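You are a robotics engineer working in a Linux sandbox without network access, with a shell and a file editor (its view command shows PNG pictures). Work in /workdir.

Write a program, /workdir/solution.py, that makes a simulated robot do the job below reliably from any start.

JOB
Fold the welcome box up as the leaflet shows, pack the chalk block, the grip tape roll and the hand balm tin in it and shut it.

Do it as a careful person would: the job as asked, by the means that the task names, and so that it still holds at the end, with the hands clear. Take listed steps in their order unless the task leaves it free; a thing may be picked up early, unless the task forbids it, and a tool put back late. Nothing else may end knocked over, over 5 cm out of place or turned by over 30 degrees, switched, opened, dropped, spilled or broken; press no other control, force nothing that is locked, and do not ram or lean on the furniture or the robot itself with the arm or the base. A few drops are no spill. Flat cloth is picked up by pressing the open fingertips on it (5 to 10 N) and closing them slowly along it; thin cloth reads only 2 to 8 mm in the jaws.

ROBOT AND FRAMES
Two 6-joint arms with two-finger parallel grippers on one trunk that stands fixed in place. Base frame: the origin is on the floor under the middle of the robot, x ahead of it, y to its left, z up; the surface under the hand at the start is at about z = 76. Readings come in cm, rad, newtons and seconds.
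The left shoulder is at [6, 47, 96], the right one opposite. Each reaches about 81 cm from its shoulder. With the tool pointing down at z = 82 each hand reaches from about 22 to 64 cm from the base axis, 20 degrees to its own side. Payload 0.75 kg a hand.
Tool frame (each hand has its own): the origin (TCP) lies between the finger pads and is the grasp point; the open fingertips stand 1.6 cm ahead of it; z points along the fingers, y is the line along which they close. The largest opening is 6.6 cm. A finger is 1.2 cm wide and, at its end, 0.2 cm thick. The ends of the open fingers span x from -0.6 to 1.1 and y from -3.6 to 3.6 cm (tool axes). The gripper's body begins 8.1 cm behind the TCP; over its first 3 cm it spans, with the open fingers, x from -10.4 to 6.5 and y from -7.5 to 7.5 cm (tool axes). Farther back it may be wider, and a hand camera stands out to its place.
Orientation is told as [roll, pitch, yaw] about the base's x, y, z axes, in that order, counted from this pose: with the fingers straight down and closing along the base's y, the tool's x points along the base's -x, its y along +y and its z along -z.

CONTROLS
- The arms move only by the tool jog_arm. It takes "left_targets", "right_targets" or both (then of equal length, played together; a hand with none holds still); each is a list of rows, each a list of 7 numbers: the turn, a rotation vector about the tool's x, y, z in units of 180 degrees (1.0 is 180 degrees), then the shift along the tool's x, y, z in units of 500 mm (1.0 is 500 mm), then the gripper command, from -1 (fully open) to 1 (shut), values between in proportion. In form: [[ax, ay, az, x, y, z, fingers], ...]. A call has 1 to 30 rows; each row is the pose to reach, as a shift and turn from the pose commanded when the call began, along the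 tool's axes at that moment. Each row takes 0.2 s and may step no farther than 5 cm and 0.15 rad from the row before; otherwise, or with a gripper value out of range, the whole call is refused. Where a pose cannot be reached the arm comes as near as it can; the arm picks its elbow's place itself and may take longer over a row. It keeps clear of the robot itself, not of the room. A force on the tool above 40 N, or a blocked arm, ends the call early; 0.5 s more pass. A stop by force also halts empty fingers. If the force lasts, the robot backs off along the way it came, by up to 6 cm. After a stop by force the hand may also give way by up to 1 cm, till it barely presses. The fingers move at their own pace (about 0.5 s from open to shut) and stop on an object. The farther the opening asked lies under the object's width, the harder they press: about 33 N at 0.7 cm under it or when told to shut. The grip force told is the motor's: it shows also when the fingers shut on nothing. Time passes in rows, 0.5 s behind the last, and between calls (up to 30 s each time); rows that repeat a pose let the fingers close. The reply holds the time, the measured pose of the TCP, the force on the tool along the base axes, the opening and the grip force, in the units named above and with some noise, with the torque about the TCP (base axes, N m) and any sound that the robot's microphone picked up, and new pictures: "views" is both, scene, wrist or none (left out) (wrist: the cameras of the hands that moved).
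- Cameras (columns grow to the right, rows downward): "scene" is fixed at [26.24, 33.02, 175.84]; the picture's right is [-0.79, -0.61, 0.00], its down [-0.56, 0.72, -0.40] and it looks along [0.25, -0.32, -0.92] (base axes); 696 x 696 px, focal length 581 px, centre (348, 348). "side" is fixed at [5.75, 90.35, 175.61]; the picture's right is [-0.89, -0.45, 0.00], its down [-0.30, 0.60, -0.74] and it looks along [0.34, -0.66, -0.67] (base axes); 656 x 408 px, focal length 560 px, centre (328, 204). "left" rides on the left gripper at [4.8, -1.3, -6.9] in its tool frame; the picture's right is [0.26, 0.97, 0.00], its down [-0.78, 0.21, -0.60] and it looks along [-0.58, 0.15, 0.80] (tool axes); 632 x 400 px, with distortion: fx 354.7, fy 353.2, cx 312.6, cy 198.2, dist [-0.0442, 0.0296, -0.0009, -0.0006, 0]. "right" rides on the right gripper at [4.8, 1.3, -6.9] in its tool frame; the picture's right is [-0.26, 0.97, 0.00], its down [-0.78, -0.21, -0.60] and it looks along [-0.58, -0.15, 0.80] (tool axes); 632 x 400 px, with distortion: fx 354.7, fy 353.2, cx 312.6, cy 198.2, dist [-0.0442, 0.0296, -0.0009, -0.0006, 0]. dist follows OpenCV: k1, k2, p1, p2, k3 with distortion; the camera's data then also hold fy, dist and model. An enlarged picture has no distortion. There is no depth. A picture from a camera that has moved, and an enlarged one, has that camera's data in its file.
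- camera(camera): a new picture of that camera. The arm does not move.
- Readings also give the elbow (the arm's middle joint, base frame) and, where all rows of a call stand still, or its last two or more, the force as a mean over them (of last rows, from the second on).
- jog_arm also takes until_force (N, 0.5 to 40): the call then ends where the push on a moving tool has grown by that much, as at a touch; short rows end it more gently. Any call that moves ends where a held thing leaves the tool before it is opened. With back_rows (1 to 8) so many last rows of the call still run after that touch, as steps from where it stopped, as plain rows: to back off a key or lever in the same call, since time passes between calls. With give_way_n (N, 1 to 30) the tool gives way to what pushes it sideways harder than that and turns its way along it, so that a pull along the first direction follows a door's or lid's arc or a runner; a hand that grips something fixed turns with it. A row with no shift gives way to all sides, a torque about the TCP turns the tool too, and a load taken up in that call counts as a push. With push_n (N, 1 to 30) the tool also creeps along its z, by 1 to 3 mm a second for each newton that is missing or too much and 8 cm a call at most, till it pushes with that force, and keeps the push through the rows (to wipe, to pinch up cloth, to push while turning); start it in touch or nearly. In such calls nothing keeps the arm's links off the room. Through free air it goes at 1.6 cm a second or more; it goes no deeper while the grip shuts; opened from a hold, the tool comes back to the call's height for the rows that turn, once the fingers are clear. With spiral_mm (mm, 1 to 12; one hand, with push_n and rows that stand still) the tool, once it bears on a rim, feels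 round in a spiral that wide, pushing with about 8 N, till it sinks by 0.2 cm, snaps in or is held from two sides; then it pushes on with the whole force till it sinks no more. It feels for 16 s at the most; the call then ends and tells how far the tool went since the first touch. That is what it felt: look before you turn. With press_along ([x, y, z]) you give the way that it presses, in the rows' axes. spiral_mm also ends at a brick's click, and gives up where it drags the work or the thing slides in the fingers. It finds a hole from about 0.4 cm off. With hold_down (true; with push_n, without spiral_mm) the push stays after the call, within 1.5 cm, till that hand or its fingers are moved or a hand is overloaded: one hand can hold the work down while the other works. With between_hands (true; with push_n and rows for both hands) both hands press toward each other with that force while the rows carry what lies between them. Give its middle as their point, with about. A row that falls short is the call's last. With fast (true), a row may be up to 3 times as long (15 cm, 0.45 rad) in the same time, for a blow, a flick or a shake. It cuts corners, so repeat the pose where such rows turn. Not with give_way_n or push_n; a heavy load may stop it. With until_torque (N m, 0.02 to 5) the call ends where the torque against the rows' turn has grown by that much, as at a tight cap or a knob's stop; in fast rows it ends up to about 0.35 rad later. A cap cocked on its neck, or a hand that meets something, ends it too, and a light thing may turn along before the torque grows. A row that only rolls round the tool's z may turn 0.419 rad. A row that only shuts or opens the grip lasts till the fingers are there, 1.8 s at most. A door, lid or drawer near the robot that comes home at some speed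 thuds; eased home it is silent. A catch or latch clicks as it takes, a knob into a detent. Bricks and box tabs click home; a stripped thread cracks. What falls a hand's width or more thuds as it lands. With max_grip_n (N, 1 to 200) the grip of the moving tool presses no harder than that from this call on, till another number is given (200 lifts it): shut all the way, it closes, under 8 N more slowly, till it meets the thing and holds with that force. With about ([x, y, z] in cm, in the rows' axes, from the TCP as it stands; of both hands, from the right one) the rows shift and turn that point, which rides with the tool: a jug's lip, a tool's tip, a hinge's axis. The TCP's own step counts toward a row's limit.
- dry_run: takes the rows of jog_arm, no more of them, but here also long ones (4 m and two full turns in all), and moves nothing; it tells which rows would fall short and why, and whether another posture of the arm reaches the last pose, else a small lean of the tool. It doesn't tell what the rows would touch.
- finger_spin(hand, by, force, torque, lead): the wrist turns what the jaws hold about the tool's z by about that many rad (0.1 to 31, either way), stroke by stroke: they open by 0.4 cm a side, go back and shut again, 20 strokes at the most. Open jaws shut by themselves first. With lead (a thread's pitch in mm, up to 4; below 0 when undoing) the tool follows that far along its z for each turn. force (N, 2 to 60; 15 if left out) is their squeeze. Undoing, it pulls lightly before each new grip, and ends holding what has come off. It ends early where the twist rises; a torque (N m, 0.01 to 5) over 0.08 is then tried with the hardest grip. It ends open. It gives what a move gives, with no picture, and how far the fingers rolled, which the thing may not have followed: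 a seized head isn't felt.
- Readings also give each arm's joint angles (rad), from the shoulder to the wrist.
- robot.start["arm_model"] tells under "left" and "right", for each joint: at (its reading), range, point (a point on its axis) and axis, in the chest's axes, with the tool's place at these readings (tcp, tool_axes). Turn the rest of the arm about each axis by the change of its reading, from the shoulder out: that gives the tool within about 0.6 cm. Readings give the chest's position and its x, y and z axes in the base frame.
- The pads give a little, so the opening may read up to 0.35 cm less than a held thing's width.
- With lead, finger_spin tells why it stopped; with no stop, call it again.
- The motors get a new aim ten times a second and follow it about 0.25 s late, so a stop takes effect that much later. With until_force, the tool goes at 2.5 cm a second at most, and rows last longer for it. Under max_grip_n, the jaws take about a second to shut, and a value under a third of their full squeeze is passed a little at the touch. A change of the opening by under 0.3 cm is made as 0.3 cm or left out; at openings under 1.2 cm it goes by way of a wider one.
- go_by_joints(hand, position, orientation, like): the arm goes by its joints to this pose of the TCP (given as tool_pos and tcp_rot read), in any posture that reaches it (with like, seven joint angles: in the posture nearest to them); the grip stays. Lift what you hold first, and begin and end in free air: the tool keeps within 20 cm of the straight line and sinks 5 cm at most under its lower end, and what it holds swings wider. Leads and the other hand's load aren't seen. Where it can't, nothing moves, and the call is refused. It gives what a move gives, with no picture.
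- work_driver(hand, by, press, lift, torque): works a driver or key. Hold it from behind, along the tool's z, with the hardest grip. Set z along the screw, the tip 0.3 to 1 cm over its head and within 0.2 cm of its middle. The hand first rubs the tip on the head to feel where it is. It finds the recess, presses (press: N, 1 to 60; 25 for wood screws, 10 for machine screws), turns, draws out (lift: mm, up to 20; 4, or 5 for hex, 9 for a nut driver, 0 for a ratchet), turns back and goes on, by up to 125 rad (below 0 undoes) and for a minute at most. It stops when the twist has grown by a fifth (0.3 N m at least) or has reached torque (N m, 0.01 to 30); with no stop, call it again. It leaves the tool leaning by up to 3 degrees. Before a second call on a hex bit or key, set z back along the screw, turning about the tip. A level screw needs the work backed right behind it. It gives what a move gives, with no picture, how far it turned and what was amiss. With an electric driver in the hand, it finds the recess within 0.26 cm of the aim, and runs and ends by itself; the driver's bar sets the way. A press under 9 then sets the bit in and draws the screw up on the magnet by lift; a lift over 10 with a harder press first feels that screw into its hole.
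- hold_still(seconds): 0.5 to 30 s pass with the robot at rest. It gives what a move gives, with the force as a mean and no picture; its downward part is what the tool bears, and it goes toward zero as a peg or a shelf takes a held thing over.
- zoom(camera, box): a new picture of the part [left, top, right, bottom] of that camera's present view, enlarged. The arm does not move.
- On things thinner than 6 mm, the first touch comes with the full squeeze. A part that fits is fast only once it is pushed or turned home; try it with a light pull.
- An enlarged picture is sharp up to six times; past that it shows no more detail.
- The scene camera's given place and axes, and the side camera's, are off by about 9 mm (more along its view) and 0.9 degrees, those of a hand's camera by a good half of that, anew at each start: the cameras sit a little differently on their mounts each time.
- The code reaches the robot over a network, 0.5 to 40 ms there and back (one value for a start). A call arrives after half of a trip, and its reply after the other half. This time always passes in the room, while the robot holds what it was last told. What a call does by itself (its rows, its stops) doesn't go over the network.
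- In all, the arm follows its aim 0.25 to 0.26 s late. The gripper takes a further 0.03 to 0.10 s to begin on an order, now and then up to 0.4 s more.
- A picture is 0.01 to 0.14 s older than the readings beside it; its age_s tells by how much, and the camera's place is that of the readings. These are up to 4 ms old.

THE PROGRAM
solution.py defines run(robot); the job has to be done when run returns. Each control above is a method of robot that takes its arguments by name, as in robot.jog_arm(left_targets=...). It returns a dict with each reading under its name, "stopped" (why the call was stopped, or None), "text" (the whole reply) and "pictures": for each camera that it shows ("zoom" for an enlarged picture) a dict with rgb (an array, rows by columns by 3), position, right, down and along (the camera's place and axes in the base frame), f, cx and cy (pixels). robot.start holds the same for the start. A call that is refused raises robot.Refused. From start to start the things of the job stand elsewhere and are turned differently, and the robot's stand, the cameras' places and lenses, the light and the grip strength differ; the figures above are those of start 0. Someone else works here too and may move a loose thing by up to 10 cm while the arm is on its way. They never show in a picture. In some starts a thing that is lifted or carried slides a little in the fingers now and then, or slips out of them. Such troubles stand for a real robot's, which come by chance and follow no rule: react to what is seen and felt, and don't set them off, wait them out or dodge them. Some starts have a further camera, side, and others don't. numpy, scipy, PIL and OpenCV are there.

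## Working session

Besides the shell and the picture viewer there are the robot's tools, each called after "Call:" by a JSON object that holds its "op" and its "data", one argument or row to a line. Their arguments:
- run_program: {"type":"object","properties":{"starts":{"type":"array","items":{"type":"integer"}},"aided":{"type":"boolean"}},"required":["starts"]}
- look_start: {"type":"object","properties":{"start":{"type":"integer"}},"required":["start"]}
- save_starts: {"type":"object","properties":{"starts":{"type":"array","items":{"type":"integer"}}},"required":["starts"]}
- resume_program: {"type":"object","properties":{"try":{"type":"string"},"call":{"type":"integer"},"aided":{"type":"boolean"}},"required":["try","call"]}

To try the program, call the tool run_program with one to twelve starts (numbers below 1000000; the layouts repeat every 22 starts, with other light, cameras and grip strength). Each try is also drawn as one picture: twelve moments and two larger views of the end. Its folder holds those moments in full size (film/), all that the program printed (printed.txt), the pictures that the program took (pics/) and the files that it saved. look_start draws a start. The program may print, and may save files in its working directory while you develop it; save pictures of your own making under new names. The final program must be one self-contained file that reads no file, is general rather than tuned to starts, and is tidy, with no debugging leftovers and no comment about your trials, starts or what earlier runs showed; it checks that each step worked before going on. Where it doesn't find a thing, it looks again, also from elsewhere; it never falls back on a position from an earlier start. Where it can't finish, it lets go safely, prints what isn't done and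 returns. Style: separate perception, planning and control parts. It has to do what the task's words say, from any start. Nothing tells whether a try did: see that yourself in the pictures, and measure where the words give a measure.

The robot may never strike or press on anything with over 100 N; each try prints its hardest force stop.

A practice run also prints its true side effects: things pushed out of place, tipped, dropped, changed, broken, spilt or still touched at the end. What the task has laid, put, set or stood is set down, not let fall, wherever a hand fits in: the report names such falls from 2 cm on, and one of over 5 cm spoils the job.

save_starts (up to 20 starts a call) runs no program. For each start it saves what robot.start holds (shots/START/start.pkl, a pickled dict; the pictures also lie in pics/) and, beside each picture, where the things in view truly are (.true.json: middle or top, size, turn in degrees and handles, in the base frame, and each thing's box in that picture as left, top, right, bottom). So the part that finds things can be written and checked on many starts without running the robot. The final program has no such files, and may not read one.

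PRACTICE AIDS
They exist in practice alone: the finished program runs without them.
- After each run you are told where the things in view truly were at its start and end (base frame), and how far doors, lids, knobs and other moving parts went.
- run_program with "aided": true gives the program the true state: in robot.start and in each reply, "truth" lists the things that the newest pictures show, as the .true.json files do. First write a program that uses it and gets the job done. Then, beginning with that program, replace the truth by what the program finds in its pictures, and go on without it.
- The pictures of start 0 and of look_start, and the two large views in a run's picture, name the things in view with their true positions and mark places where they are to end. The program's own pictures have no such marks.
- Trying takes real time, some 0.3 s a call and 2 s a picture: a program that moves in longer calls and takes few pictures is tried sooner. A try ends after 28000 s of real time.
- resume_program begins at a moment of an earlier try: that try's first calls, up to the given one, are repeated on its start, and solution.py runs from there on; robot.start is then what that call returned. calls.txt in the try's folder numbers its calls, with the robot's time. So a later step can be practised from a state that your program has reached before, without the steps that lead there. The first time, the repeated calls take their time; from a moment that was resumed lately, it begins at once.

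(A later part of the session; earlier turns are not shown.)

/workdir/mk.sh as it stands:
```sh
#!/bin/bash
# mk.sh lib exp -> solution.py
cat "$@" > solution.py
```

```bash
cd /workdir && cat > lib1.py <<'E'
import numpy as np, cv2, json, pickle, math
from scipy.spatial.transform import Rotation as Rot
np.set_printoptions(precision=2,suppress=True,linewidth=170)
R0=np.diag([-1.,1,-1]); EZ=np.array([0,0,1.]); HANDS=('left','right')
def rv(v): return Rot.from_rotvec(v).as_matrix()
def lg(R): return Rot.from_matrix(R).as_rotvec()
def Rz(d): return rv([0,0,np.radians(d)])
def unit(v): v=np.asarray(v,float); return v/np.linalg.norm(v)
def frame(z,x):
    z=unit(z); x=np.asarray(x,float); x=unit(x-z*(x@z)); return np.column_stack([x,np.cross(z,x),z])
def sind(a): return math.sin(math.radians(a))
def cosd(a): return math.cos(math.radians(a))
def sv(n,p): cv2.imwrite(n+'.png',np.ascontiguousarray(p['rgb'][:,:,::-1]))
def proj(p,X):
    d=np.asarray(X)-p['position']; z=d@p['along']
    return np.stack([p['f']*(d@p['right'])/z+p['cx'],p['f']*(d@p['down'])/z+p['cy']],-1)
SIDE={'left':-1,'right':1}
UP,FORE,HAND,KINK,TIP=math.hypot(30,6),30.,20.,math.atan2(6,30),1.6
def _ry(a): c,s=math.cos(a),math.sin(a); return np.array([[c,0,s],[0,1,0],[-s,0,c]])
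def _rz(a): c,s=math.cos(a),math.sin(a); return np.array([[c,-s,0],[s,c,0],[0,0,1]])
def shoulder(h): return np.array([6.,-47*SIDE[h],96.])
def fk(h,q):
    s=SIDE[h]; A=_rz(s*q[0]); F=A@_ry(q[1]+q[2]); R=F@_rz(s*q[3])@_ry(q[4])@_rz(s*q[5])
    return shoulder(h)+UP*(A@_ry(q[1]+KINK))[:,2]+FORE*F[:,2]+HAND*R[:,2],R
def ik(h,p,R,near=None):
    s=SIDE[h]; w=p-HAND*R[:,2]-shoulder(h); d=np.linalg.norm(w)
    if d>UP+FORE: return None
    az=math.atan2(w[1],w[0]); e=math.acos((d*d-UP*UP-FORE*FORE)/(2*UP*FORE))
    a=math.atan2(math.hypot(w[0],w[1]),w[2])-math.atan2(FORE*math.sin(e),UP+FORE*math.cos(e))
    M=(_rz(az)@_ry(a+e)).T@R
    q=np.array([s*az,a-KINK,e+KINK,s*math.atan2(M[1,2],M[0,2]),math.acos(min(1,M[2,2])),s*math.atan2(M[2,1],-M[2,0])])
    if near is not None:
        alt=q+[0,0,0,np.pi,-2*q[4],np.pi]
        c=[near+(x-near+np.pi)%(2*np.pi)-np.pi for x in (q,alt)]
        q=min(c,key=lambda x:np.abs(x-near).sum())
    return q
def joints(r,h): return np.delete(np.array(r[h+'_joint angles'],float),2)
def rpy(R): return [float(x) for x in Rot.from_matrix(R@R0).as_euler('xyz')]
def slack(h,q):
    R=fk(h,q)[1]; s=SIDE[h]; t=R[0,2]*math.cos(s*q[0])+R[1,2]*math.sin(s*q[0])
    g2=math.sin(q[1]+q[2])+0.35*t; g1=0.55*math.sin(q[1]+KINK)+0.45*g2
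    return np.array([0,.0018-.0348*g1,-.0038-.0022*g2,0,0,0]),np.array([.0026,.0064+.0175*g1,.0089-.0013*g2,.0031,.0041,.0028])
class Bot:
    """poses are of the fingertip point (TCP + 1.6 z)"""
    def __init__(s,robot,state=None):
        s.r=robot; s.last=robot.start; s.cams=dict(robot.start.get('pictures',{})); s.log=[]
        if state:
            s.__dict__.update(state); return
        s.cmd={}; s.q={}; s.sg={}; s.g={}
        for h in HANDS:
            p,R=s.tcp(h); s.g[h]=-1.; s.jump(h,p+[0,0,1]+TIP*R[:,2],R0)
    def state(s): return {k:getattr(s,k) for k in ('cmd','q','sg','g','cams')}
    def jump(s,h,p,R):
        p=np.asarray(p,float)-TIP*R[:,2]
        s.last=s.r.go_by_joints(hand=h,position=[float(x) for x in p],orientation=rpy(R)); s.cmd[h]=(p,R); s.sync(h)
    def sync(s,h):
        n=joints(s.last,h); s.q[h]=ik(h,*s.tcp(h),n); sag,de=slack(h,s.q[h]); s.sg[h]=np.clip((ik(h,*s.cmd[h],n)-s.q[h]-sag)/de,-1,1)
    def tcp(s,h):
        return np.array(s.last[h+'_tool_pos'],float), Rot.from_euler('xyz',s.last[h+'_tcp_rot']).as_matrix()@R0
    def pose(s,h): p,R=s.tcp(h); return p+TIP*R[:,2],R
    def want(s,h): p,R=fk(h,s.q[h]); return p+TIP*R[:,2],R
    def lag(s,h): return s.pose(h)[0]-s.want(h)[0]
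    def path(s,h,wps,v=2.,w=0.11):
        p,R=s.want(h); g=s.g[h]; out=[]
        for wp in wps:
            q=np.array(wp[0],float) if wp[0] is not None else p; Q=wp[1] if len(wp)>1 and wp[1] is not None else R
            if len(wp)>2 and wp[2] is not None: g=wp[2]
            d=lg(R.T@Q); n=max(1,math.ceil(np.linalg.norm(q-p)/v),math.ceil(np.linalg.norm(d)/w))
            for i in range(1,n+1): out.append((p+(q-p)*i/n,R@rv(d*i/n),g))
            p,R=q,Q
        return out
    def rows(s,h,path):
        q,sg=s.q[h],s.sg[h]; out=[]; g0=s.g[h]
        for p,R,g in path:
            n=ik(h,p-TIP*R[:,2],R,q)
            if n is None: raise RuntimeError('reach %s %s'%(h,p))
            sag,de=slack(h,n); new=np.clip(sg+(n-q)/4e-4,-1,1)
            if np.abs((new-sg)*de).max()>0.012:
                a,d=slack(h,q); out.append((fk(h,q+a+d*new),g0,q,new))
            q,sg,g0=n,new,g; out.append((fk(h,q+sag+de*sg),g,q,sg))
        return out
    def play(s,paths,**kw):
        rows={h:s.rows(h,v) for h,v in paths.items()}; n=max(len(v) for v in rows.values())
        rows={h:v+[v[-1]]*(n-len(v)) for h,v in rows.items()}
        for i in range(0,n,30):
            a={}
            for h,v in rows.items():
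                p,R=s.cmd[h]
                a[h+'_targets']=[[float(x) for x in (*(lg(R.T@Q)/np.pi),*(R.T@(q-p)/50),g)] for (q,Q),g,_,_ in v[i:i+30]]
            k=dict(kw)
            if i+30<n: k.pop('views',None)
            s.last=s.r.jog_arm(**a,**k)
            for h,v in rows.items():
                s.cmd[h],s.g[h],s.q[h],s.sg[h]=v[i:i+30][-1]
                if s.last['stopped']: s.cmd[h]=s.tcp(h); s.sync(h)
                s.log.append((h,s.last['t'],s.q[h],s.sg[h],s.tcp(h),s.last[h+'_wrist_force'],s.last[h+'_moment']))
            if s.last['stopped']: print('STOP',s.last['stopped']); break
        return s.last
    def go(s,h,*wps,v=2.,**kw): return s.play({h:s.path(h,wps,v)},**kw)
    def by(s,h,d,v=0.5,**kw): return s.go(h,(s.want(h)[0]+d,),v=v,**kw)
    def touch(s,h,d,far,depth=0.15,step=0.2,verbose=False):
        d=unit(d); s.by(h,d*step); l0=s.lag(h)@d
        for i in range(int(far/step)):
            s.by(h,d*step); l=l0-s.lag(h)@d
            if verbose: s.show(h,'  t')
            if l>depth: return s.pose(h)[0]
    def show(s,h,tag=''):
        p,R=s.pose(h); c,C=s.want(h); L=s.last
        print(tag,h[0],'t%.1f'%L['t'],'p',p.round(2),'lag',(p-c).round(2),'F',L[h+'_wrist_force'],'w',L[h+'_grip_width'])
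    def zoom(s,cam,X,rad,name=None):
        c=s.cams[cam]; u=proj(c,X); k=c['f']*rad/np.linalg.norm(np.asarray(X)-c['position']); H,W=c['rgb'].shape[:2]
        kx=k*max(1,W/H)
        r=s.r.zoom(camera=cam,box=[int(max(0,u[0]-kx)),int(max(0,u[1]-k)),int(min(W,u[0]+kx)),int(min(H,u[1]+k))])
        if name: sv(name,r['pictures']['zoom'])
        return r
def angles(r):
    return {''.join(w[0] for w in t['name'][12:].split()):t['now'] for t in r.get('truth',[]) if 'now' in t and t['name'].startswith('welcome')}
def boxpose(r):
    for t in r['truth']:
        if t['name']=='welcome box': return np.array(t['centre']),t['yaw'],t['tilt']
E
cat > e.py <<'E'
def run(robot):
    b=Bot(robot); c,yaw,_=boxpose(robot.start); c[2]=76; B=Rz(yaw); W=lambda x,y,z:c+B@[x,y,z]
    k=[0]
    def look(tag,X=(-8,0,2),rad=10):
        k[0]+=1; r=b.zoom('scene',W(*X),rad,'k%02d'%k[0]); print(tag,{a:v for a,v in angles(r).items() if abs(v)>0.5},boxpose(r))
    P=W(4.5,-3,0.3); d=unit((P-shoulder('right'))*[1,1,0]); RR=frame(d*sind(42)-EZ*cosd(42),-d)
    RL=B@frame([sind(25),0,-cosd(25)],[0,-1,0])
    b.play({'right':b.path('right',[(P+[0,0,14],RR,1)]),'left':b.path('left',[(W(-14.5,2,14),RL,1)])})
    b.go('right',(P+[0,0,1.2],)); b.show('right')
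    b.touch('right',-EZ,2.5,0.3,verbose=True)
    b.go('left',(W(-14.5,2,1.2),)); b.show('left')
    p=b.touch('left',-EZ,2.5,0.1,verbose=True)
    z0=p[2]; b.go('left',(p,)); b.show('left'); look('down')
    p=b.touch('left',B[:,0],3,0.15,verbose=True); look('edge')
    for i in range(4):
        b.by('left',B@[0.06*i+0.05,0,0.3]); b.show('left'); look('up')
    pickle.dump(b.state(),open('st.pkl','wb'))
E
./mk.sh lib1.py e.py
```

```text
(no output)
```

Call:
{"op": "run_program", "data": {
  "starts": [14],
  "aided": true
}}

```text
start 14: the program ran to its end; ended at 37 s after 45 calls; force stops 0; side effects: welcome is still touched; picture: runs/008_start14/film.png
truly, at the start (base frame, cm): welcome box middle [43.1, 10.0, 76.1], turned 15.0 degrees; chalk block middle [31.9, -15.8, 78.3], turned 9.0 degrees; welcome box inside top [43.0, 10.2, 76.3], turned 15.0 degrees; grip tape roll middle [40.8, -15.0, 78.1], turned 5.0 degrees; hand balm tin middle [49.8, -14.3, 78.1], turned 5.0 degrees; goods board middle [40.8, -15.0, 76.4], turned 5.0 degrees; welcome box left side middle [32.6, 7.2, 76.1], turned to -0.0 degrees (shut 90.0, open 0.0); welcome box left back ear middle [30.3, 16.2, 76.1], turned to 0.0 degrees (shut 90.0, open 0.0); welcome box left front ear middle [35.1, -2.0, 76.1], turned to -0.0 degrees (shut 90.0, open 0.0); welcome box inner wall middle [46.7, -3.8, 76.1], turned to 0.0 degrees (shut 90.0, open 0.0); welcome box left lid wing middle [28.9, 25.3, 76.1], turned to 0.0 degrees (shut 90.0, open 0.0); welcome box back wall middle [40.7, 19.0, 76.1], turned to -0.0 degrees (shut 90.0, open 0.0); welcome box wall top middle [46.1, -1.4, 76.1], turned to 0.0 degrees (shut 90.0, open 0.0); welcome box front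 wall middle [45.5, 1.0, 76.1], turned to -0.0 degrees (shut 90.0, open 0.0); table box left latch middle [58.7, -32.7, 87.9], turned to 148.0 degrees (shut 0.0, open 150.0); welcome box lid middle [38.4, 27.5, 76.1], turned to -0.0 degrees (shut 90.0, open 0.0)
truly, at the end (base frame, cm): welcome box middle [43.2, 10.1, 76.1], turned 15.0 degrees; chalk block middle [31.9, -15.8, 78.3], turned 9.0 degrees; welcome box inside top [43.1, 10.3, 76.3], turned 15.0 degrees; grip tape roll middle [40.8, -15.0, 78.1], turned 5.0 degrees; hand balm tin middle [49.8, -14.3, 78.1], turned 5.0 degrees; welcome box front wall middle [45.6, 1.1, 76.1], turned to 0.0 degrees (shut 90.0, open 0.0); welcome box right side middle [53.6, 12.9, 76.2], turned to 0.0 degrees (shut 90.0, open 0.0); welcome box wall top middle [46.2, -1.3, 76.2], turned to -0.0 degrees (shut 90.0, open 0.0); welcome box right front ear middle [56.1, 3.7, 76.2], turned to 0.0 degrees (shut 90.0, open 0.0); welcome box inner wall middle [46.9, -3.6, 76.2], turned to -0.0 degrees (shut 90.0, open 0.0); welcome box back wall middle [40.8, 19.2, 76.1], turned to 0.0 degrees (shut 90.0, open 0.0); welcome box right back ear middle [51.2, 21.9, 76.2], turned to 0.0 degrees (shut 90.0, open 0.0); welcome box left side middle [32.7, 7.4, 76.1], turned to 0.0 degrees (shut 90.0, open 0.0); welcome box left front ear middle [35.2, -1.9, 76.1], turned to 0.0 degrees (shut 90.0, open 0.0); welcome box left back ear middle [30.4, 16.3, 76.2], turned to 0.0 degrees (shut 90.0, open 0.0); welcome box lid middle [38.5, 27.7, 76.2], turned to -0.0 degrees (shut 90.0, open 0.0)
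truly, parts that move: welcome box left side turns from 90 (shut) to 0 (open) degrees: -0 at the start, -0 to -0 on the way, 0 at the end; welcome box left back ear turns from 90 (shut) to 0 (open) degrees: 0 at the start, 0 to 0 on the way, 0 at the end; welcome box left front ear turns from 90 (shut) to 0 (open) degrees: -0 at the start, -0 to -0 on the way, 0 at the end; welcome box inner wall turns from 90 (shut) to 0 (open) degrees: 0 at the start, 0 to 0 on the way, -0 at the end; welcome box left lid wing turns from 90 (shut) to 0 (open) degrees: 0 at the start, 0 to 0 on the way, 0 at the end; welcome box back wall turns from 90 (shut) to 0 (open) degrees: -0 at the start, -0 to -0 on the way, 0 at the end; welcome box wall top turns from 90 (shut) to 0 (open) degrees: 0 at the start, 0 to 0 on the way, -0 at the end; welcome box front wall turns from 90 (shut) to 0 (open) degrees: -0 at the start, -0 to -0 on the way, 0 at the end
8.0] w 0.0
 l t14.7 p [28.52  8.35 89.7 ] lag [-0.06  0.17 12.5 ] F [0.6, -2.6, 4.4] w 0.0
  t l t16.2 p [28.46  8.44 89.14] lag [-0.12  0.26 12.34] F [-2.2, 3.5, 2.2] w 0.0
  t l t16.9 p [28.52  8.45 89.05] lag [-0.05  0.27 12.45] F [0.4, -1.1, 4.4] w 0.0
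  t l t17.7 p [28.52  8.4  88.92] lag [-0.05  0.22 12.52] F [0.4, -3.0, 5.3] w 0.0
  t l t18.4 p [28.49  8.39 88.73] lag [-0.09  0.21 12.53] F [1.0, -1.7, 5.2] w 0.0
  t l t19.2 p [28.49  8.33 88.61] lag [-0.09  0.15 12.61] F [0.3, -3.2, 6.0] w 0.0
 l t21.5 p [ 29.06   7.4  100.91] lag [ 0.57 -0.93 12.31] F [-0.2, 1.2, -7.2] w 0.0
down {} (array([43.1, 10.1, 76.1]), 15.0, 0)
  t l t23.5 p [ 29.58   7.55 100.74] lag [ 0.71 -0.88 12.13] F [2.4, -8.0, 5.3] w 0.0
  t l t24.2 p [ 29.87   7.66 100.73] lag [ 0.8  -0.83 12.12] F [2.2, -7.5, 4.2] w 0.0
  t l t25.0 p [ 30.07   7.74 100.73] lag [ 0.81 -0.8  12.12] F [3.0, -7.0, 4.3] w 0.0
  t l t25.7 p [ 30.22   7.85 100.7 ] lag [ 0.77 -0.74 12.09] F [-1.6, -0.5, 1.7] w 0.0
  t l t26.4 p [ 30.4    7.94 100.71] lag [ 0.75 -0.7  12.1 ] F [-4.2, 7.7, -3.3] w 0.0
  t l t27.2 p [ 30.53   7.98 100.73] lag [ 0.68 -0.71 12.12] F [-3.8, 9.1, -3.6] w 0.0
  t l t27.9 p [ 30.7    8.02 100.8 ] lag [ 0.66 -0.72 12.19] F [-5.8, 12.3, -3.9] w 0.0
  t l t28.7 p [ 30.95   8.1  100.87] lag [ 0.72 -0.7  12.26] F [-6.3, 13.3, -4.2] w 0.0
  t l t29.4 p [ 31.12   8.09 100.9 ] lag [ 0.7  -0.76 12.29] F [-6.0, 13.6, -4.4] w 0.0
  t l t30.2 p [ 31.34   8.14 100.9 ] lag [ 0.72 -0.76 12.29] F [-6.1, 12.3, -4.1] w 0.0
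  t l t30.9 p [ 31.48   8.13 100.88] lag [ 0.67 -0.82 12.27] F [-6.4, 12.7, -3.9] w 0.0
  t l t31.7 p [ 31.65   8.14 100.87] lag [ 0.64 -0.86 12.26] F [-7.0, 14.0, -4.0] w 0.0
  t l t32.4 p [ 31.92   8.21 100.85] lag [ 0.72 -0.85 12.24] F [-7.3, 12.6, -3.3] w 0.0
  t l t33.1 p [ 32.04   8.25 100.85] lag [ 0.65 -0.86 12.24] F [-5.9, 12.4, -3.3] w 0.0
  t l t33.9 p [ 32.28   8.27 100.87] lag [ 0.69 -0.89 12.26] F [-7.1, 12.6, -3.9] w 0.0
edge {} (array([43.2, 10.1, 76.1]), 15.0, 0)
 l t34.9 p [ 32.49   7.9  102.36] lag [ 0.86 -1.27 13.45] F [-4.6, 9.5, -6.7] w 0.0
up {} (array([43.2, 10.1, 76.1]), 15.0, 0)
 l t35.7 p [ 32.57   7.9  102.73] lag [ 0.84 -1.3  13.52] F [-4.0, 8.7, -4.8] w 0.0
up {} (array([43.2, 10.1, 76.1]), 15.0, 0)
 l t36.5 p [ 32.73   7.96 102.85] lag [ 0.83 -1.28 13.34] F [-4.3, 9.9, -6.7] w 0.0
up {} (array([43.2, 10.1, 76.1]), 15.0, 0)
 l t37.4 p [ 32.93   7.94 103.41] lag [ 0.81 -1.36 13.6 ] F [-5.7, 10.8, -6.0] w 0.0
up {} (array([43.2, 10.1, 76.1]), 15.0, 0)
```

```bash
cd /workdir/runs/008_start14; head -20 printed.txt | cut -c1-200; head -c 1500 calls.txt
```

```text
 r t8.4 p [48.38  8.13 77.56] lag [ 0.16 -0.13  0.06] F [-10.5, -15.6, 4.7] w 0.0
  t r t9.8 p [48.45  8.2  77.25] lag [ 0.22 -0.07  0.15] F [-4.1, -5.5, 3.8] w 0.0
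  t r t10.6 p [48.43  8.2  77.05] lag [ 0.21 -0.07  0.15] F [-7.2, -10.6, 5.9] w 0.0
  t r t11.3 p [48.44  8.21 76.83] lag [ 0.22 -0.06  0.13] F [-7.0, -10.0, 4.8] w 0.0
  t r t12.1 p [48.43  8.2  76.71] lag [ 0.21 -0.07  0.21] F [-7.6, -10.3, 5.3] w 0.0
  t r t12.8 p [48.46  8.2  76.56] lag [ 0.23 -0.07  0.26] F [-7.8, -10.9, 5.2] w 0.0
  t r t13.6 p [48.49  8.25 76.56] lag [ 0.26 -0.01  0.46] F [-10.7, -14.8, 8.0] w 0.0
 l t14.7 p [28.52  8.35 89.7 ] lag [-0.06  0.17 12.5 ] F [0.6, -2.6, 4.4] w 0.0
  t l t16.2 p [28.46  8.44 89.14] lag [-0.12  0.26 12.34] F [-2.2, 3.5, 2.2] w 0.0
  t l t16.9 p [28.52  8.45 89.05] lag [-0.05  0.27 12.45] F [0.4, -1.1, 4.4] w 0.0
  t l t17.7 p [28.52  8.4  88.92] lag [-0.05  0.22 12.52] F [0.4, -3.0, 5.3] w 0.0
  t l t18.4 p [28.49  8.39 88.73] lag [-0.09  0.21 12.53] F [1.0, -1.7, 5.2] w 0.0
  t l t19.2 p [28.49  8.33 88.61] lag [-0.09  0.15 12.61] F [0.3, -3.2, 6.0] w 0.0
 l t21.5 p [ 29.06   7.4  100.91] lag [ 0.57 -0.93 12.31] F [-0.2, 1.2, -7.2] w 0.0
down {} (array([43.1, 10.1, 76.1]), 15.0, 0)
  t l t23.5 p [ 29.58   7.55 100.74] lag [ 0.71 -0.88 12.13] F [2.4, -8.0, 5.3] w 0.0
  t l t24.2 p [ 29.87   7.66 100.73] lag [ 0.8  -0.83 12.12] F [2.2, -7.5, 4.2] w 0.0
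  t l t25.0 p [ 30.07   7.74 100.73] lag [ 0.81 -0.8  12.12] F [3.0, -7.0, 4.3] w 0.0
  t l t25.7 p [ 30.22   7.85 100.7 ] lag [ 0.77 -0.74 12.09] F [-1.6, -0.5, 1.7] w 0.0
  t l t26.4 p [ 30.4    7.94 100.71] lag [ 0.75 -0.7  12.1 ] F [-4.2, 7.7, -3.3] w 0.0
1 0.8 s go_by_joints
2 1.6 s go_by_joints
3 6.0 s jog_arm
4 8.4 s jog_arm
5 9.1 s jog_arm
6 9.8 s jog_arm
7 10.6 s jog_arm
8 11.3 s jog_arm
9 12.1 s jog_arm
10 12.8 s jog_arm
11 13.6 s jog_arm
12 14.7 s jog_arm
13 15.4 s jog_arm
14 16.2 s jog_arm
15 16.9 s jog_arm
16 17.7 s jog_arm
17 18.4 s jog_arm
18 19.2 s jog_arm
19 21.5 s jog_arm
20 21.5 s zoom
21 22.5 s jog_arm
22 23.5 s jog_arm
23 24.2 s jog_arm
24 25.0 s jog_arm
25 25.7 s jog_arm
26 26.4 s jog_arm
27 27.2 s jog_arm
28 27.9 s jog_arm
29 28.7 s jog_arm
30 29.4 s jog_arm
31 30.2 s jog_arm
32 30.9 s jog_arm
33 31.7 s jog_arm
34 32.4 s jog_arm
35 33.1 s jog_arm
36 33.9 s jog_arm
37 33.9 s zoom
38 34.9 s jog_arm
39 35.0 s zoom
40 35.7 s jog_arm
41 35.8 s zoom
42 36.5 s jog_arm
43 36.6 s zoom
44 37.4 s jog_arm
45 37.4 s zoom
```

View /workdir/runs/008_start14/film.png

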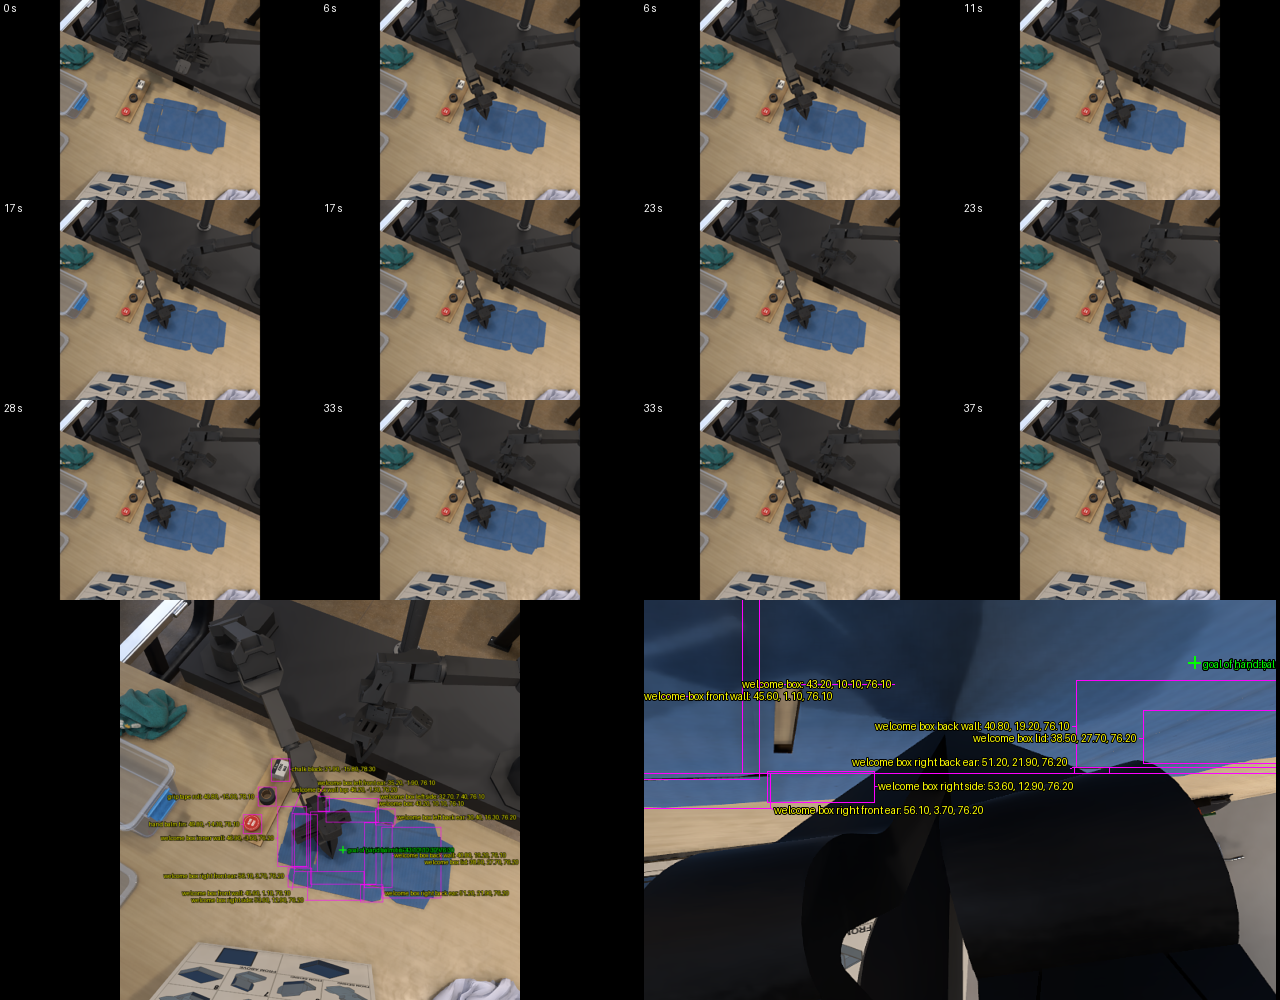

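```bash
cd /workdir && python3 - <<'E'
s=open('lib1.py').read()
s=s.replace("            s.last=s.r.jog_arm(**a,**k)\n","            s.last=s.r.jog_arm(**a,**k); s.say()\n")
s=s.replace("    def state(s)","""    def say(s):
        for l in s.last['text'].split('\\n'):
            if not l.startswith(('t:','left_','right_','chest','left joints allow','right joints allow','stops so far')): print('   >>',l[:300])
    def dry(s,h,p,Q):
        c,R=s.cmd[h]; q=np.asarray(p,float)-TIP*Q[:,2]
        return s.r.dry_run(**{h+'_targets':[[float(x) for x in (*(lg(R.T@Q)/np.pi),*(R.T@(q-c)/50),s.g[h])]]})['text']
    def state(s)""")
open('lib1.py','w').write(s)
E
cat > e.py <<'E'
def run(robot):
    b=Bot(robot); c,yaw,_=boxpose(robot.start); c[2]=76; B=Rz(yaw); W=lambda x,y,z:c+B@[x,y,z]
    P=W(4.5,-3,0.3); d=unit((P-shoulder('right'))*[1,1,0]); RR=frame(d*sind(42)-EZ*cosd(42),-d)
    RL=B@frame([sind(25),0,-cosd(25)],[0,-1,0])
    print(b.dry('left',W(-14.5,2,1.2),RL))
    b.play({'right':b.path('right',[(P+[0,0,14],RR,1)]),'left':b.path('left',[(W(-14.5,2,14),RL,1)])})
    b.show('left');b.show('right')
    print(b.dry('left',W(-14.5,2,1.2),RL))
    b.go('right',(P+[0,0,1.2],)); b.show('right')
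    for x in (-14.5,-20,-10):
      for y in (2,6,10,14): print(x,y,b.dry('left',W(x,y,1.2),RL)[:200])
    b.go('left',(W(-14.5,2,1.2),)); b.show('left')
    b.zoom('scene',W(-5,0,10),25,'a');b.zoom('side',W(-5,0,10),25,'b')
E
./mk.sh lib1.py e.py
```

```text
(no output)
```

Call:
{"op": "run_program", "data": {
  "starts": [14],
  "aided": true
}}

```text
start 14: the program ran to its end; ended at 10 s after 21 calls; force stops 0; side effects: none; picture: runs/009_start14/film.png
truly, at the start (base frame, cm): welcome box middle [43.1, 10.0, 76.1], turned 15.0 degrees; chalk block middle [31.9, -15.8, 78.3], turned 9.0 degrees; welcome box inside top [43.0, 10.2, 76.3], turned 15.0 degrees; grip tape roll middle [40.8, -15.0, 78.1], turned 5.0 degrees; hand balm tin middle [49.8, -14.3, 78.1], turned 5.0 degrees; goods board middle [40.8, -15.0, 76.4], turned 5.0 degrees; welcome box left side middle [32.6, 7.2, 76.1], turned to -0.0 degrees (shut 90.0, open 0.0); welcome box left back ear middle [30.3, 16.2, 76.1], turned to 0.0 degrees (shut 90.0, open 0.0); welcome box left front ear middle [35.1, -2.0, 76.1], turned to -0.0 degrees (shut 90.0, open 0.0); welcome box inner wall middle [46.7, -3.8, 76.1], turned to 0.0 degrees (shut 90.0, open 0.0); welcome box left lid wing middle [28.9, 25.3, 76.1], turned to 0.0 degrees (shut 90.0, open 0.0); welcome box back wall middle [40.7, 19.0, 76.1], turned to -0.0 degrees (shut 90.0, open 0.0); welcome box wall top middle [46.1, -1.4, 76.1], turned to 0.0 degrees (shut 90.0, open 0.0); welcome box front wall middle [45.5, 1.0, 76.1], turned to -0.0 degrees (shut 90.0, open 0.0); table box left latch middle [58.7, -32.7, 87.9], turned to 148.0 degrees (shut 0.0, open 150.0); welcome box lid middle [38.4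, 27.5, 76.1], turned to -0.0 degrees (shut 90.0, open 0.0)
truly, at the end (base frame, cm): welcome box middle [43.1, 10.0, 76.1], turned 15.0 degrees; chalk block middle [31.9, -15.8, 78.3], turned 9.0 degrees; welcome box inside top [43.0, 10.2, 76.3], turned 15.0 degrees; grip tape roll middle [40.8, -15.0, 78.1], turned 5.0 degrees; hand balm tin middle [49.8, -14.3, 78.1], turned 5.0 degrees; welcome box front wall middle [45.5, 1.0, 76.1], turned to -0.0 degrees (shut 90.0, open 0.0); welcome box right side middle [53.5, 12.8, 76.1], turned to 0.0 degrees (shut 90.0, open 0.0); welcome box wall top middle [46.1, -1.4, 76.1], turned to 0.0 degrees (shut 90.0, open 0.0); welcome box right front ear middle [55.9, 3.5, 76.1], turned to -0.0 degrees (shut 90.0, open 0.0); welcome box inner wall middle [46.7, -3.8, 76.1], turned to 0.0 degrees (shut 90.0, open 0.0); welcome box back wall middle [40.7, 19.0, 76.1], turned to -0.0 degrees (shut 90.0, open 0.0); welcome box right back ear middle [51.1, 21.7, 76.1], turned to 0.0 degrees (shut 90.0, open 0.0); welcome box left side middle [32.6, 7.2, 76.1], turned to -0.0 degrees (shut 90.0, open 0.0); welcome box left front ear middle [35.1, -2.0, 76.1], turned to -0.0 degrees (shut 90.0, open 0.0); welcome box left back ear middle [30.3, 16.2, 76.1], turned to 0.0 degrees (shut 90.0, open 0.0); welcome box lid middle [38.4, 27.5, 76.1], turned to -0.0 degrees (shut 90.0, open 0.0)
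truly, parts that move: welcome box left side turns from 90 (shut) to 0 (open) degrees: -0 at the start, -0 to -0 on the way, -0 at the end; welcome box left back ear turns from 90 (shut) to 0 (open) degrees: 0 at the start, 0 to 0 on the way, 0 at the end; welcome box left front ear turns from 90 (shut) to 0 (open) degrees: -0 at the start, -0 to -0 on the way, -0 at the end; welcome box inner wall turns from 90 (shut) to 0 (open) degrees: 0 at the start, 0 to 0 on the way, 0 at the end; welcome box left lid wing turns from 90 (shut) to 0 (open) degrees: 0 at the start, 0 to 0 on the way, 0 at the end; welcome box back wall turns from 90 (shut) to 0 (open) degrees: -0 at the start, -0 to -0 on the way, -0 at the end; welcome box wall top turns from 90 (shut) to 0 (open) degrees: 0 at the start, 0 to 0 on the way, 0 at the end; welcome box front wall turns from 90 (shut) to 0 (open) degrees: -0 at the start, -0 to -0 on the way, -0 at the end
.3 p [48.3   8.2  77.59] lag [ 0.08 -0.07  0.09] F [-10.0, -14.2, 4.8] w 0.0
-14.5 2 left hand would fall short: row 1 (row 1: joint 6 at its end (1 is at the shoulder); short by 12.3 cm and 0.017 rad; another posture of the arm reaches the last pose)
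-14.5 6 left hand would fall short: row 1 (row 1: joint 6 at its end (1 is at the shoulder); short by 13.0 cm and 0.017 rad; another posture of the arm reaches the last pose)
-14.5 10 left hand would fall short: row 1 (row 1: joint 6 at its end (1 is at the shoulder); short by 13.9 cm and 0.035 rad; another posture of the arm reaches the last pose)
-14.5 14 left hand would fall short: row 1 (row 1: joint 6 at its end (1 is at the shoulder); short by 16.0 cm and 0.035 rad; another posture of the arm reaches the last pose)
-20 2 left hand would fall short: row 1 (row 1: joint 6 at its end (1 is at the shoulder); short by 13.4 cm and 0.035 rad; another posture of the arm reaches the last pose)
-20 6 left hand would fall short: row 1 (row 1: joint 6 at its end (1 is at the shoulder); short by 14.3 cm and 0.035 rad; no clear posture reaches the last pose from here; it does with the tool turned by [
-20 10 left hand would fall short: row 1 (row 1: joint 6 at its end (1 is at the shoulder); short by 15.8 cm and 0.035 rad; no clear posture reaches the last pose from here; it does with the tool turned by [
-20 14 left hand would fall short: row 1 (row 1: joint 6 at its end (1 is at the shoulder); short by 18.0 cm and 0.035 rad; no clear posture reaches the last pose from here; it does with the tool turned by [
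-10 2 left hand would fall short: row 1 (row 1: joint 6 at its end (1 is at the shoulder); short by 9.5 cm and 0.017 rad; another posture of the arm reaches the last pose)
-10 6 left hand would fall short: row 1 (row 1: joint 6 at its end (1 is at the shoulder); short by 11.1 cm and 0.035 rad; another posture of the arm reaches the last pose)
-10 10 left hand would fall short: row 1 (row 1: joint 6 at its end (1 is at the shoulder); short by 12.4 cm and 0.017 rad; another posture of the arm reaches the last pose)
-10 14 left hand would fall short: row 1 (row 1: joint 6 at its end (1 is at the shoulder); short by 14.1 cm and 0.017 rad; another posture of the arm reaches the last pose)
   >> left hand out of reach, approached as far as the arm can: row 3 (row 3: joint 6 at its end (1 is at the shoulder); short by 2.0 cm and 0.017 rad)
 l t9.9 p [28.51  8.39 89.64] lag [-0.07  0.21 12.44] F [-0.3, -1.1, 5.5] w 0.0
```

```bash
cd /workdir && cat > e.py <<'E'
def run(robot):
    b=Bot(robot); c,yaw,_=boxpose(robot.start); c[2]=76; B=Rz(yaw); W=lambda x,y,z:c+B@[x,y,z]
    k=[0]
    def look(tag,X=(-8,0,2),rad=10):
        k[0]+=1; r=b.zoom('scene',W(*X),rad,'k%02d'%k[0]); print(tag,{a:v for a,v in angles(r).items() if abs(v)>0.5},boxpose(r))
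    P=W(5.5,-5,0.3); d=unit((P-shoulder('right'))*[1,1,0]); RR=frame(d*sind(42)-EZ*cosd(42),-d)
    RL=B@frame([sind(30),0,-cosd(30)],[0,1,0])
    b.play({'right':b.path('right',[(P+[0,0,14],RR,1)]),'left':b.path('left',[(W(-14.5,5,14),RL,1)])})
    b.go('right',(P+[0,0,1.],))
    b.touch('right',-EZ,2.5,0.35); b.show('right')
    b.go('left',(W(-14.2,5,1.),)); b.show('left')
    p=b.touch('left',-EZ,2.5,0.1,verbose=True)
    b.go('left',(p,)); b.show('left'); look('down')
    p=b.touch('left',B[:,0],3,0.15,verbose=True); look('edge')
    for i in range(4):
        b.by('left',B@[0.06*i+0.05,0,0.3]); b.show('left'); look('up')
    pickle.dump(b.state(),open('st.pkl','wb'))
E
./mk.sh lib1.py e.py
```

```text
(no output)
```

Call:
{"op": "run_program", "data": {
  "starts": [14],
  "aided": true
}}

```text
start 14: the program ran to its end; ended at 33 s after 41 calls; force stops 0; side effects: welcome is still touched; picture: runs/010_start14/film.png
truly, at the start (base frame, cm): welcome box middle [43.1, 10.0, 76.1], turned 15.0 degrees; chalk block middle [31.9, -15.8, 78.3], turned 9.0 degrees; welcome box inside top [43.0, 10.2, 76.3], turned 15.0 degrees; grip tape roll middle [40.8, -15.0, 78.1], turned 5.0 degrees; hand balm tin middle [49.8, -14.3, 78.1], turned 5.0 degrees; goods board middle [40.8, -15.0, 76.4], turned 5.0 degrees; welcome box left side middle [32.6, 7.2, 76.1], turned to -0.0 degrees (shut 90.0, open 0.0); welcome box left back ear middle [30.3, 16.2, 76.1], turned to 0.0 degrees (shut 90.0, open 0.0); welcome box left front ear middle [35.1, -2.0, 76.1], turned to -0.0 degrees (shut 90.0, open 0.0); welcome box inner wall middle [46.7, -3.8, 76.1], turned to 0.0 degrees (shut 90.0, open 0.0); welcome box left lid wing middle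 [28.9, 25.3, 76.1], turned to 0.0 degrees (shut 90.0, open 0.0); welcome box back wall middle [40.7, 19.0, 76.1], turned to -0.0 degrees (shut 90.0, open 0.0); welcome box wall top middle [46.1, -1.4, 76.1], turned to 0.0 degrees (shut 90.0, open 0.0); welcome box front wall middle [45.5, 1.0, 76.1], turned to -0.0 degrees (shut 90.0, open 0.0); table box left latch middle [58.7, -32.7, 87.9], turned to 148.0 degrees (shut 0.0, open 150.0); welcome box lid middle [38.4, 27.5, 76.1], turned to -0.0 degrees (shut 90.0, open 0.0)
truly, at the end (base frame, cm): welcome box middle [43.2, 10.2, 76.1], turned 15.0 degrees; chalk block middle [31.9, -15.8, 78.3], turned 9.0 degrees; welcome box inside top [43.2, 10.3, 76.3], turned 15.0 degrees; grip tape roll middle [40.8, -15.0, 78.1], turned 5.0 degrees; hand balm tin middle [49.8, -14.3, 78.1], turned 5.0 degrees; welcome box front wall middle [45.6, 1.1, 76.1], turned to 0.0 degrees (shut 90.0, open 0.0); welcome box right side middle [53.7, 13.0, 76.1], turned to 0.0 degrees (shut 90.0, open 0.0); welcome box right front ear middle [56.1, 3.7, 76.1], turned to 0.0 degrees (shut 90.0, open 0.0); welcome box wall top middle [46.3, -1.3, 76.2], turned to -0.0 degrees (shut 90.0, open 0.0); welcome box left side middle [32.8, 7.3, 76.2], turned to 0.0 degrees (shut 90.0, open 0.0); welcome box left back ear middle [30.4, 16.3, 76.2], turned to 0.0 degrees (shut 90.0, open 0.0); welcome box inner wall middle [46.9, -3.6, 76.2], turned to -0.0 degrees (shut 90.0, open 0.0); welcome box back wall middle [40.8, 19.2, 76.2], turned to -0.0 degrees (shut 90.0, open 0.0); welcome box right back ear middle [51.2, 21.9, 76.2], turned to 0.0 degrees (shut 90.0, open 0.0); welcome box left front ear middle [35.3, -1.9, 76.1], turned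 to 0.0 degrees (shut 90.0, open 0.0); welcome box left lid wing middle [29.0, 25.4, 76.2], turned to -0.0 degrees (shut 90.0, open 0.0)
truly, parts that move: welcome box left side turns from 90 (shut) to 0 (open) degrees: -0 at the start, -0 to -0 on the way, 0 at the end; welcome box left back ear turns from 90 (shut) to 0 (open) degrees: 0 at the start, 0 to 0 on the way, 0 at the end; welcome box left front ear turns from 90 (shut) to 0 (open) degrees: -0 at the start, -0 to -0 on the way, 0 at the end; welcome box inner wall turns from 90 (shut) to 0 (open) degrees: 0 at the start, 0 to 0 on the way, -0 at the end; welcome box left lid wing turns from 90 (shut) to 0 (open) degrees: 0 at the start, 0 to 0 on the way, -0 at the end; welcome box back wall turns from 90 (shut) to 0 (open) degrees: -0 at the start, -0 to -0 on the way, -0 at the end; welcome box wall top turns from 90 (shut) to 0 (open) degrees: 0 at the start, 0 to 0 on the way, -0 at the end; welcome box front wall turns from 90 (shut) to 0 (open) degrees: -0 at the start, -0 to -0 on the way, 0 at the end
 r t13.1 p [49.93  6.71 76.56] lag [0.23 0.11 0.66] F [-11.7, -13.3, 8.5] w 0.0
   >> left hand out of reach, approached as far as the arm can: row 6 (row 6: the arm would meet the robot's body; short by 0.8 cm and 0.0 rad)
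 l t14.8 p [28.15 11.21 79.55] lag [0.06 0.06 2.55] F [-0.6, -2.4, 4.8] w 0.0
  t l t16.3 p [28.13 11.27 79.45] lag [0.04 0.11 2.85] F [0.0, -0.7, 4.6] w 0.0
 l t17.4 p [27.97 11.67 82.13] lag [-0.16  0.4   2.68] F [1.2, -0.7, -7.8] w 0.0
down {} (array([43.2, 10.1, 76.1]), 15.0, 0)
  t l t19.0 p [28.49 11.35 82.4 ] lag [-0.03 -0.02  2.95] F [-3.1, 4.9, -1.6] w 0.0
  t l t19.8 p [28.67 11.3  82.47] lag [-0.04 -0.12  3.02] F [-2.8, 8.9, 1.0] w 0.0
  t l t20.5 p [28.91 11.37 82.48] lag [ 0.   -0.11  3.02] F [-2.8, 4.8, 3.1] w 0.0
  t l t21.2 p [29.06 11.4  82.37] lag [-0.04 -0.13  2.91] F [-3.6, 10.5, 2.1] w 0.0
  t l t22.0 p [29.3  11.56 82.31] lag [ 0.01 -0.02  2.85] F [-4.5, 10.2, 3.5] w 0.0
  t l t22.7 p [29.43 11.64 82.32] lag [-0.05  0.01  2.86] F [-3.5, 7.7, 2.7] w 0.0
  t l t23.5 p [29.63 11.74 82.31] lag [-0.04  0.06  2.85] F [-5.4, 9.3, 2.7] w 0.0
  t l t24.2 p [29.87 11.77 82.32] lag [0.   0.04 2.87] F [-4.5, 10.0, 1.7] w 0.0
  t l t24.9 p [30.04 11.8  82.32] lag [-0.02  0.02  2.87] F [-3.8, 6.9, 2.6] w 0.0
  t l t25.7 p [30.19 11.83 82.31] lag [-0.06 -0.01  2.86] F [-4.3, 9.1, 2.9] w 0.0
  t l t26.4 p [30.35 11.82 82.32] lag [-0.1  -0.07  2.87] F [-5.0, 10.6, 3.1] w 0.0
  t l t27.2 p [30.64 11.92 82.34] lag [ 0.   -0.02  2.89] F [-3.8, 8.7, 2.8] w 0.0
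  t l t27.9 p [30.77 11.96 82.35] lag [-0.06 -0.03  2.9 ] F [-4.9, 9.2, 3.2] w 0.0
  t l t28.7 p [30.96 12.02 82.34] lag [-0.07 -0.02  2.89] F [-3.6, 8.8, 2.1] w 0.0
  t l t29.4 p [31.2  12.11 82.36] lag [-0.02  0.02  2.91] F [-5.2, 8.1, 3.5] w 0.0
edge {} (array([43.2, 10.1, 76.1]), 15.0, 0)
 l t30.4 p [31.28 12.05 82.67] lag [ 0.01 -0.06  2.92] F [-0.2, -0.2, -7.2] w 0.0
up {} (array([43.2, 10.1, 76.1]), 15.0, 0)
 l t31.3 p [31.36 12.05 82.91] lag [-0.02 -0.09  2.86] F [-1.0, 2.2, -8.6] w 0.0
up {} (array([43.2, 10.1, 76.1]), 15.0, 0)
 l t32.1 p [31.54 12.12 83.28] lag [ 0.   -0.06  2.93] F [-1.0, 1.8, -8.0] w 0.0
up {} (array([43.2, 10.1, 76.1]), 15.0, 0)
 l t33.0 p [31.76 12.22 83.52] lag [-0.   -0.02  2.87] F [-0.5, 0.6, -7.6] w 0.0
up {} (array([43.2, 10.2, 76.1]), 15.0, 0)
```

```bash
cd /workdir && cat > e.py <<'E'
def bis(f,ok,bad,n=6):
    if f(bad): return bad
    if not f(ok): return None
    for i in range(n):
        m=(ok+bad)/2
        if f(m): ok=m
        else: bad=m
    return round(ok,1)
def run(robot):
    b=Bot(robot); c,yaw,_=boxpose(robot.start); c[2]=76; B=Rz(yaw); W=lambda x,y,z:c+B@[x,y,z]
    good=lambda p,R:'every row' in b.dry('left',p,R)
    for y in (5,20):
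        print('y',y,[bis(lambda z:good([x,y,z],Rz(-60)@R0),95,70) for x in (10,15,20,24)])
    for t in (0,15,30,45):
        print('tilt',t,[bis(lambda x:good([x,y,76],frame([sind(t),0,-cosd(t)],[0,1,0])),42,16) for y in (10,25)])
    k=[0]
    def look(tag,X=(-8,0,2),rad=10):
        k[0]+=1; r=b.zoom('side',W(*X),rad,'k%02d'%k[0]); print(tag,{a:v for a,v in angles(r).items() if abs(v)>0.5},boxpose(r))
    P=W(5,-3,0.3); d=unit((P-shoulder('right'))*[1,1,0]); RR=frame(d*sind(38)-EZ*cosd(38),-d)
    RL=B@frame([sind(30),0,-cosd(30)],[0,-1,0])
    b.play({'right':b.path('right',[(P+[0,0,14],RR,1)]),'left':b.path('left',[(W(-14.5,3,14),RL,1)])})
    b.go('right',(P+[0,0,1.],))
    b.touch('right',-EZ,2.5,0.35); b.show('right')
    b.go('left',(W(-14.2,3,1.),)); b.show('left')
    p=b.touch('left',-EZ,2.5,0.1,verbose=True)
    b.go('left',(p,)); b.show('left'); look('down')
    p=b.touch('left',B[:,0],3,0.15,verbose=True); look('edge')
    for i in range(4):
        b.by('left',B@[0.06*i+0.05,0,0.3]); b.show('left'); look('up')
    pickle.dump(b.state(),open('st.pkl','wb'))
E
./mk.sh lib1.py e.py
```

```text
(no output)
```

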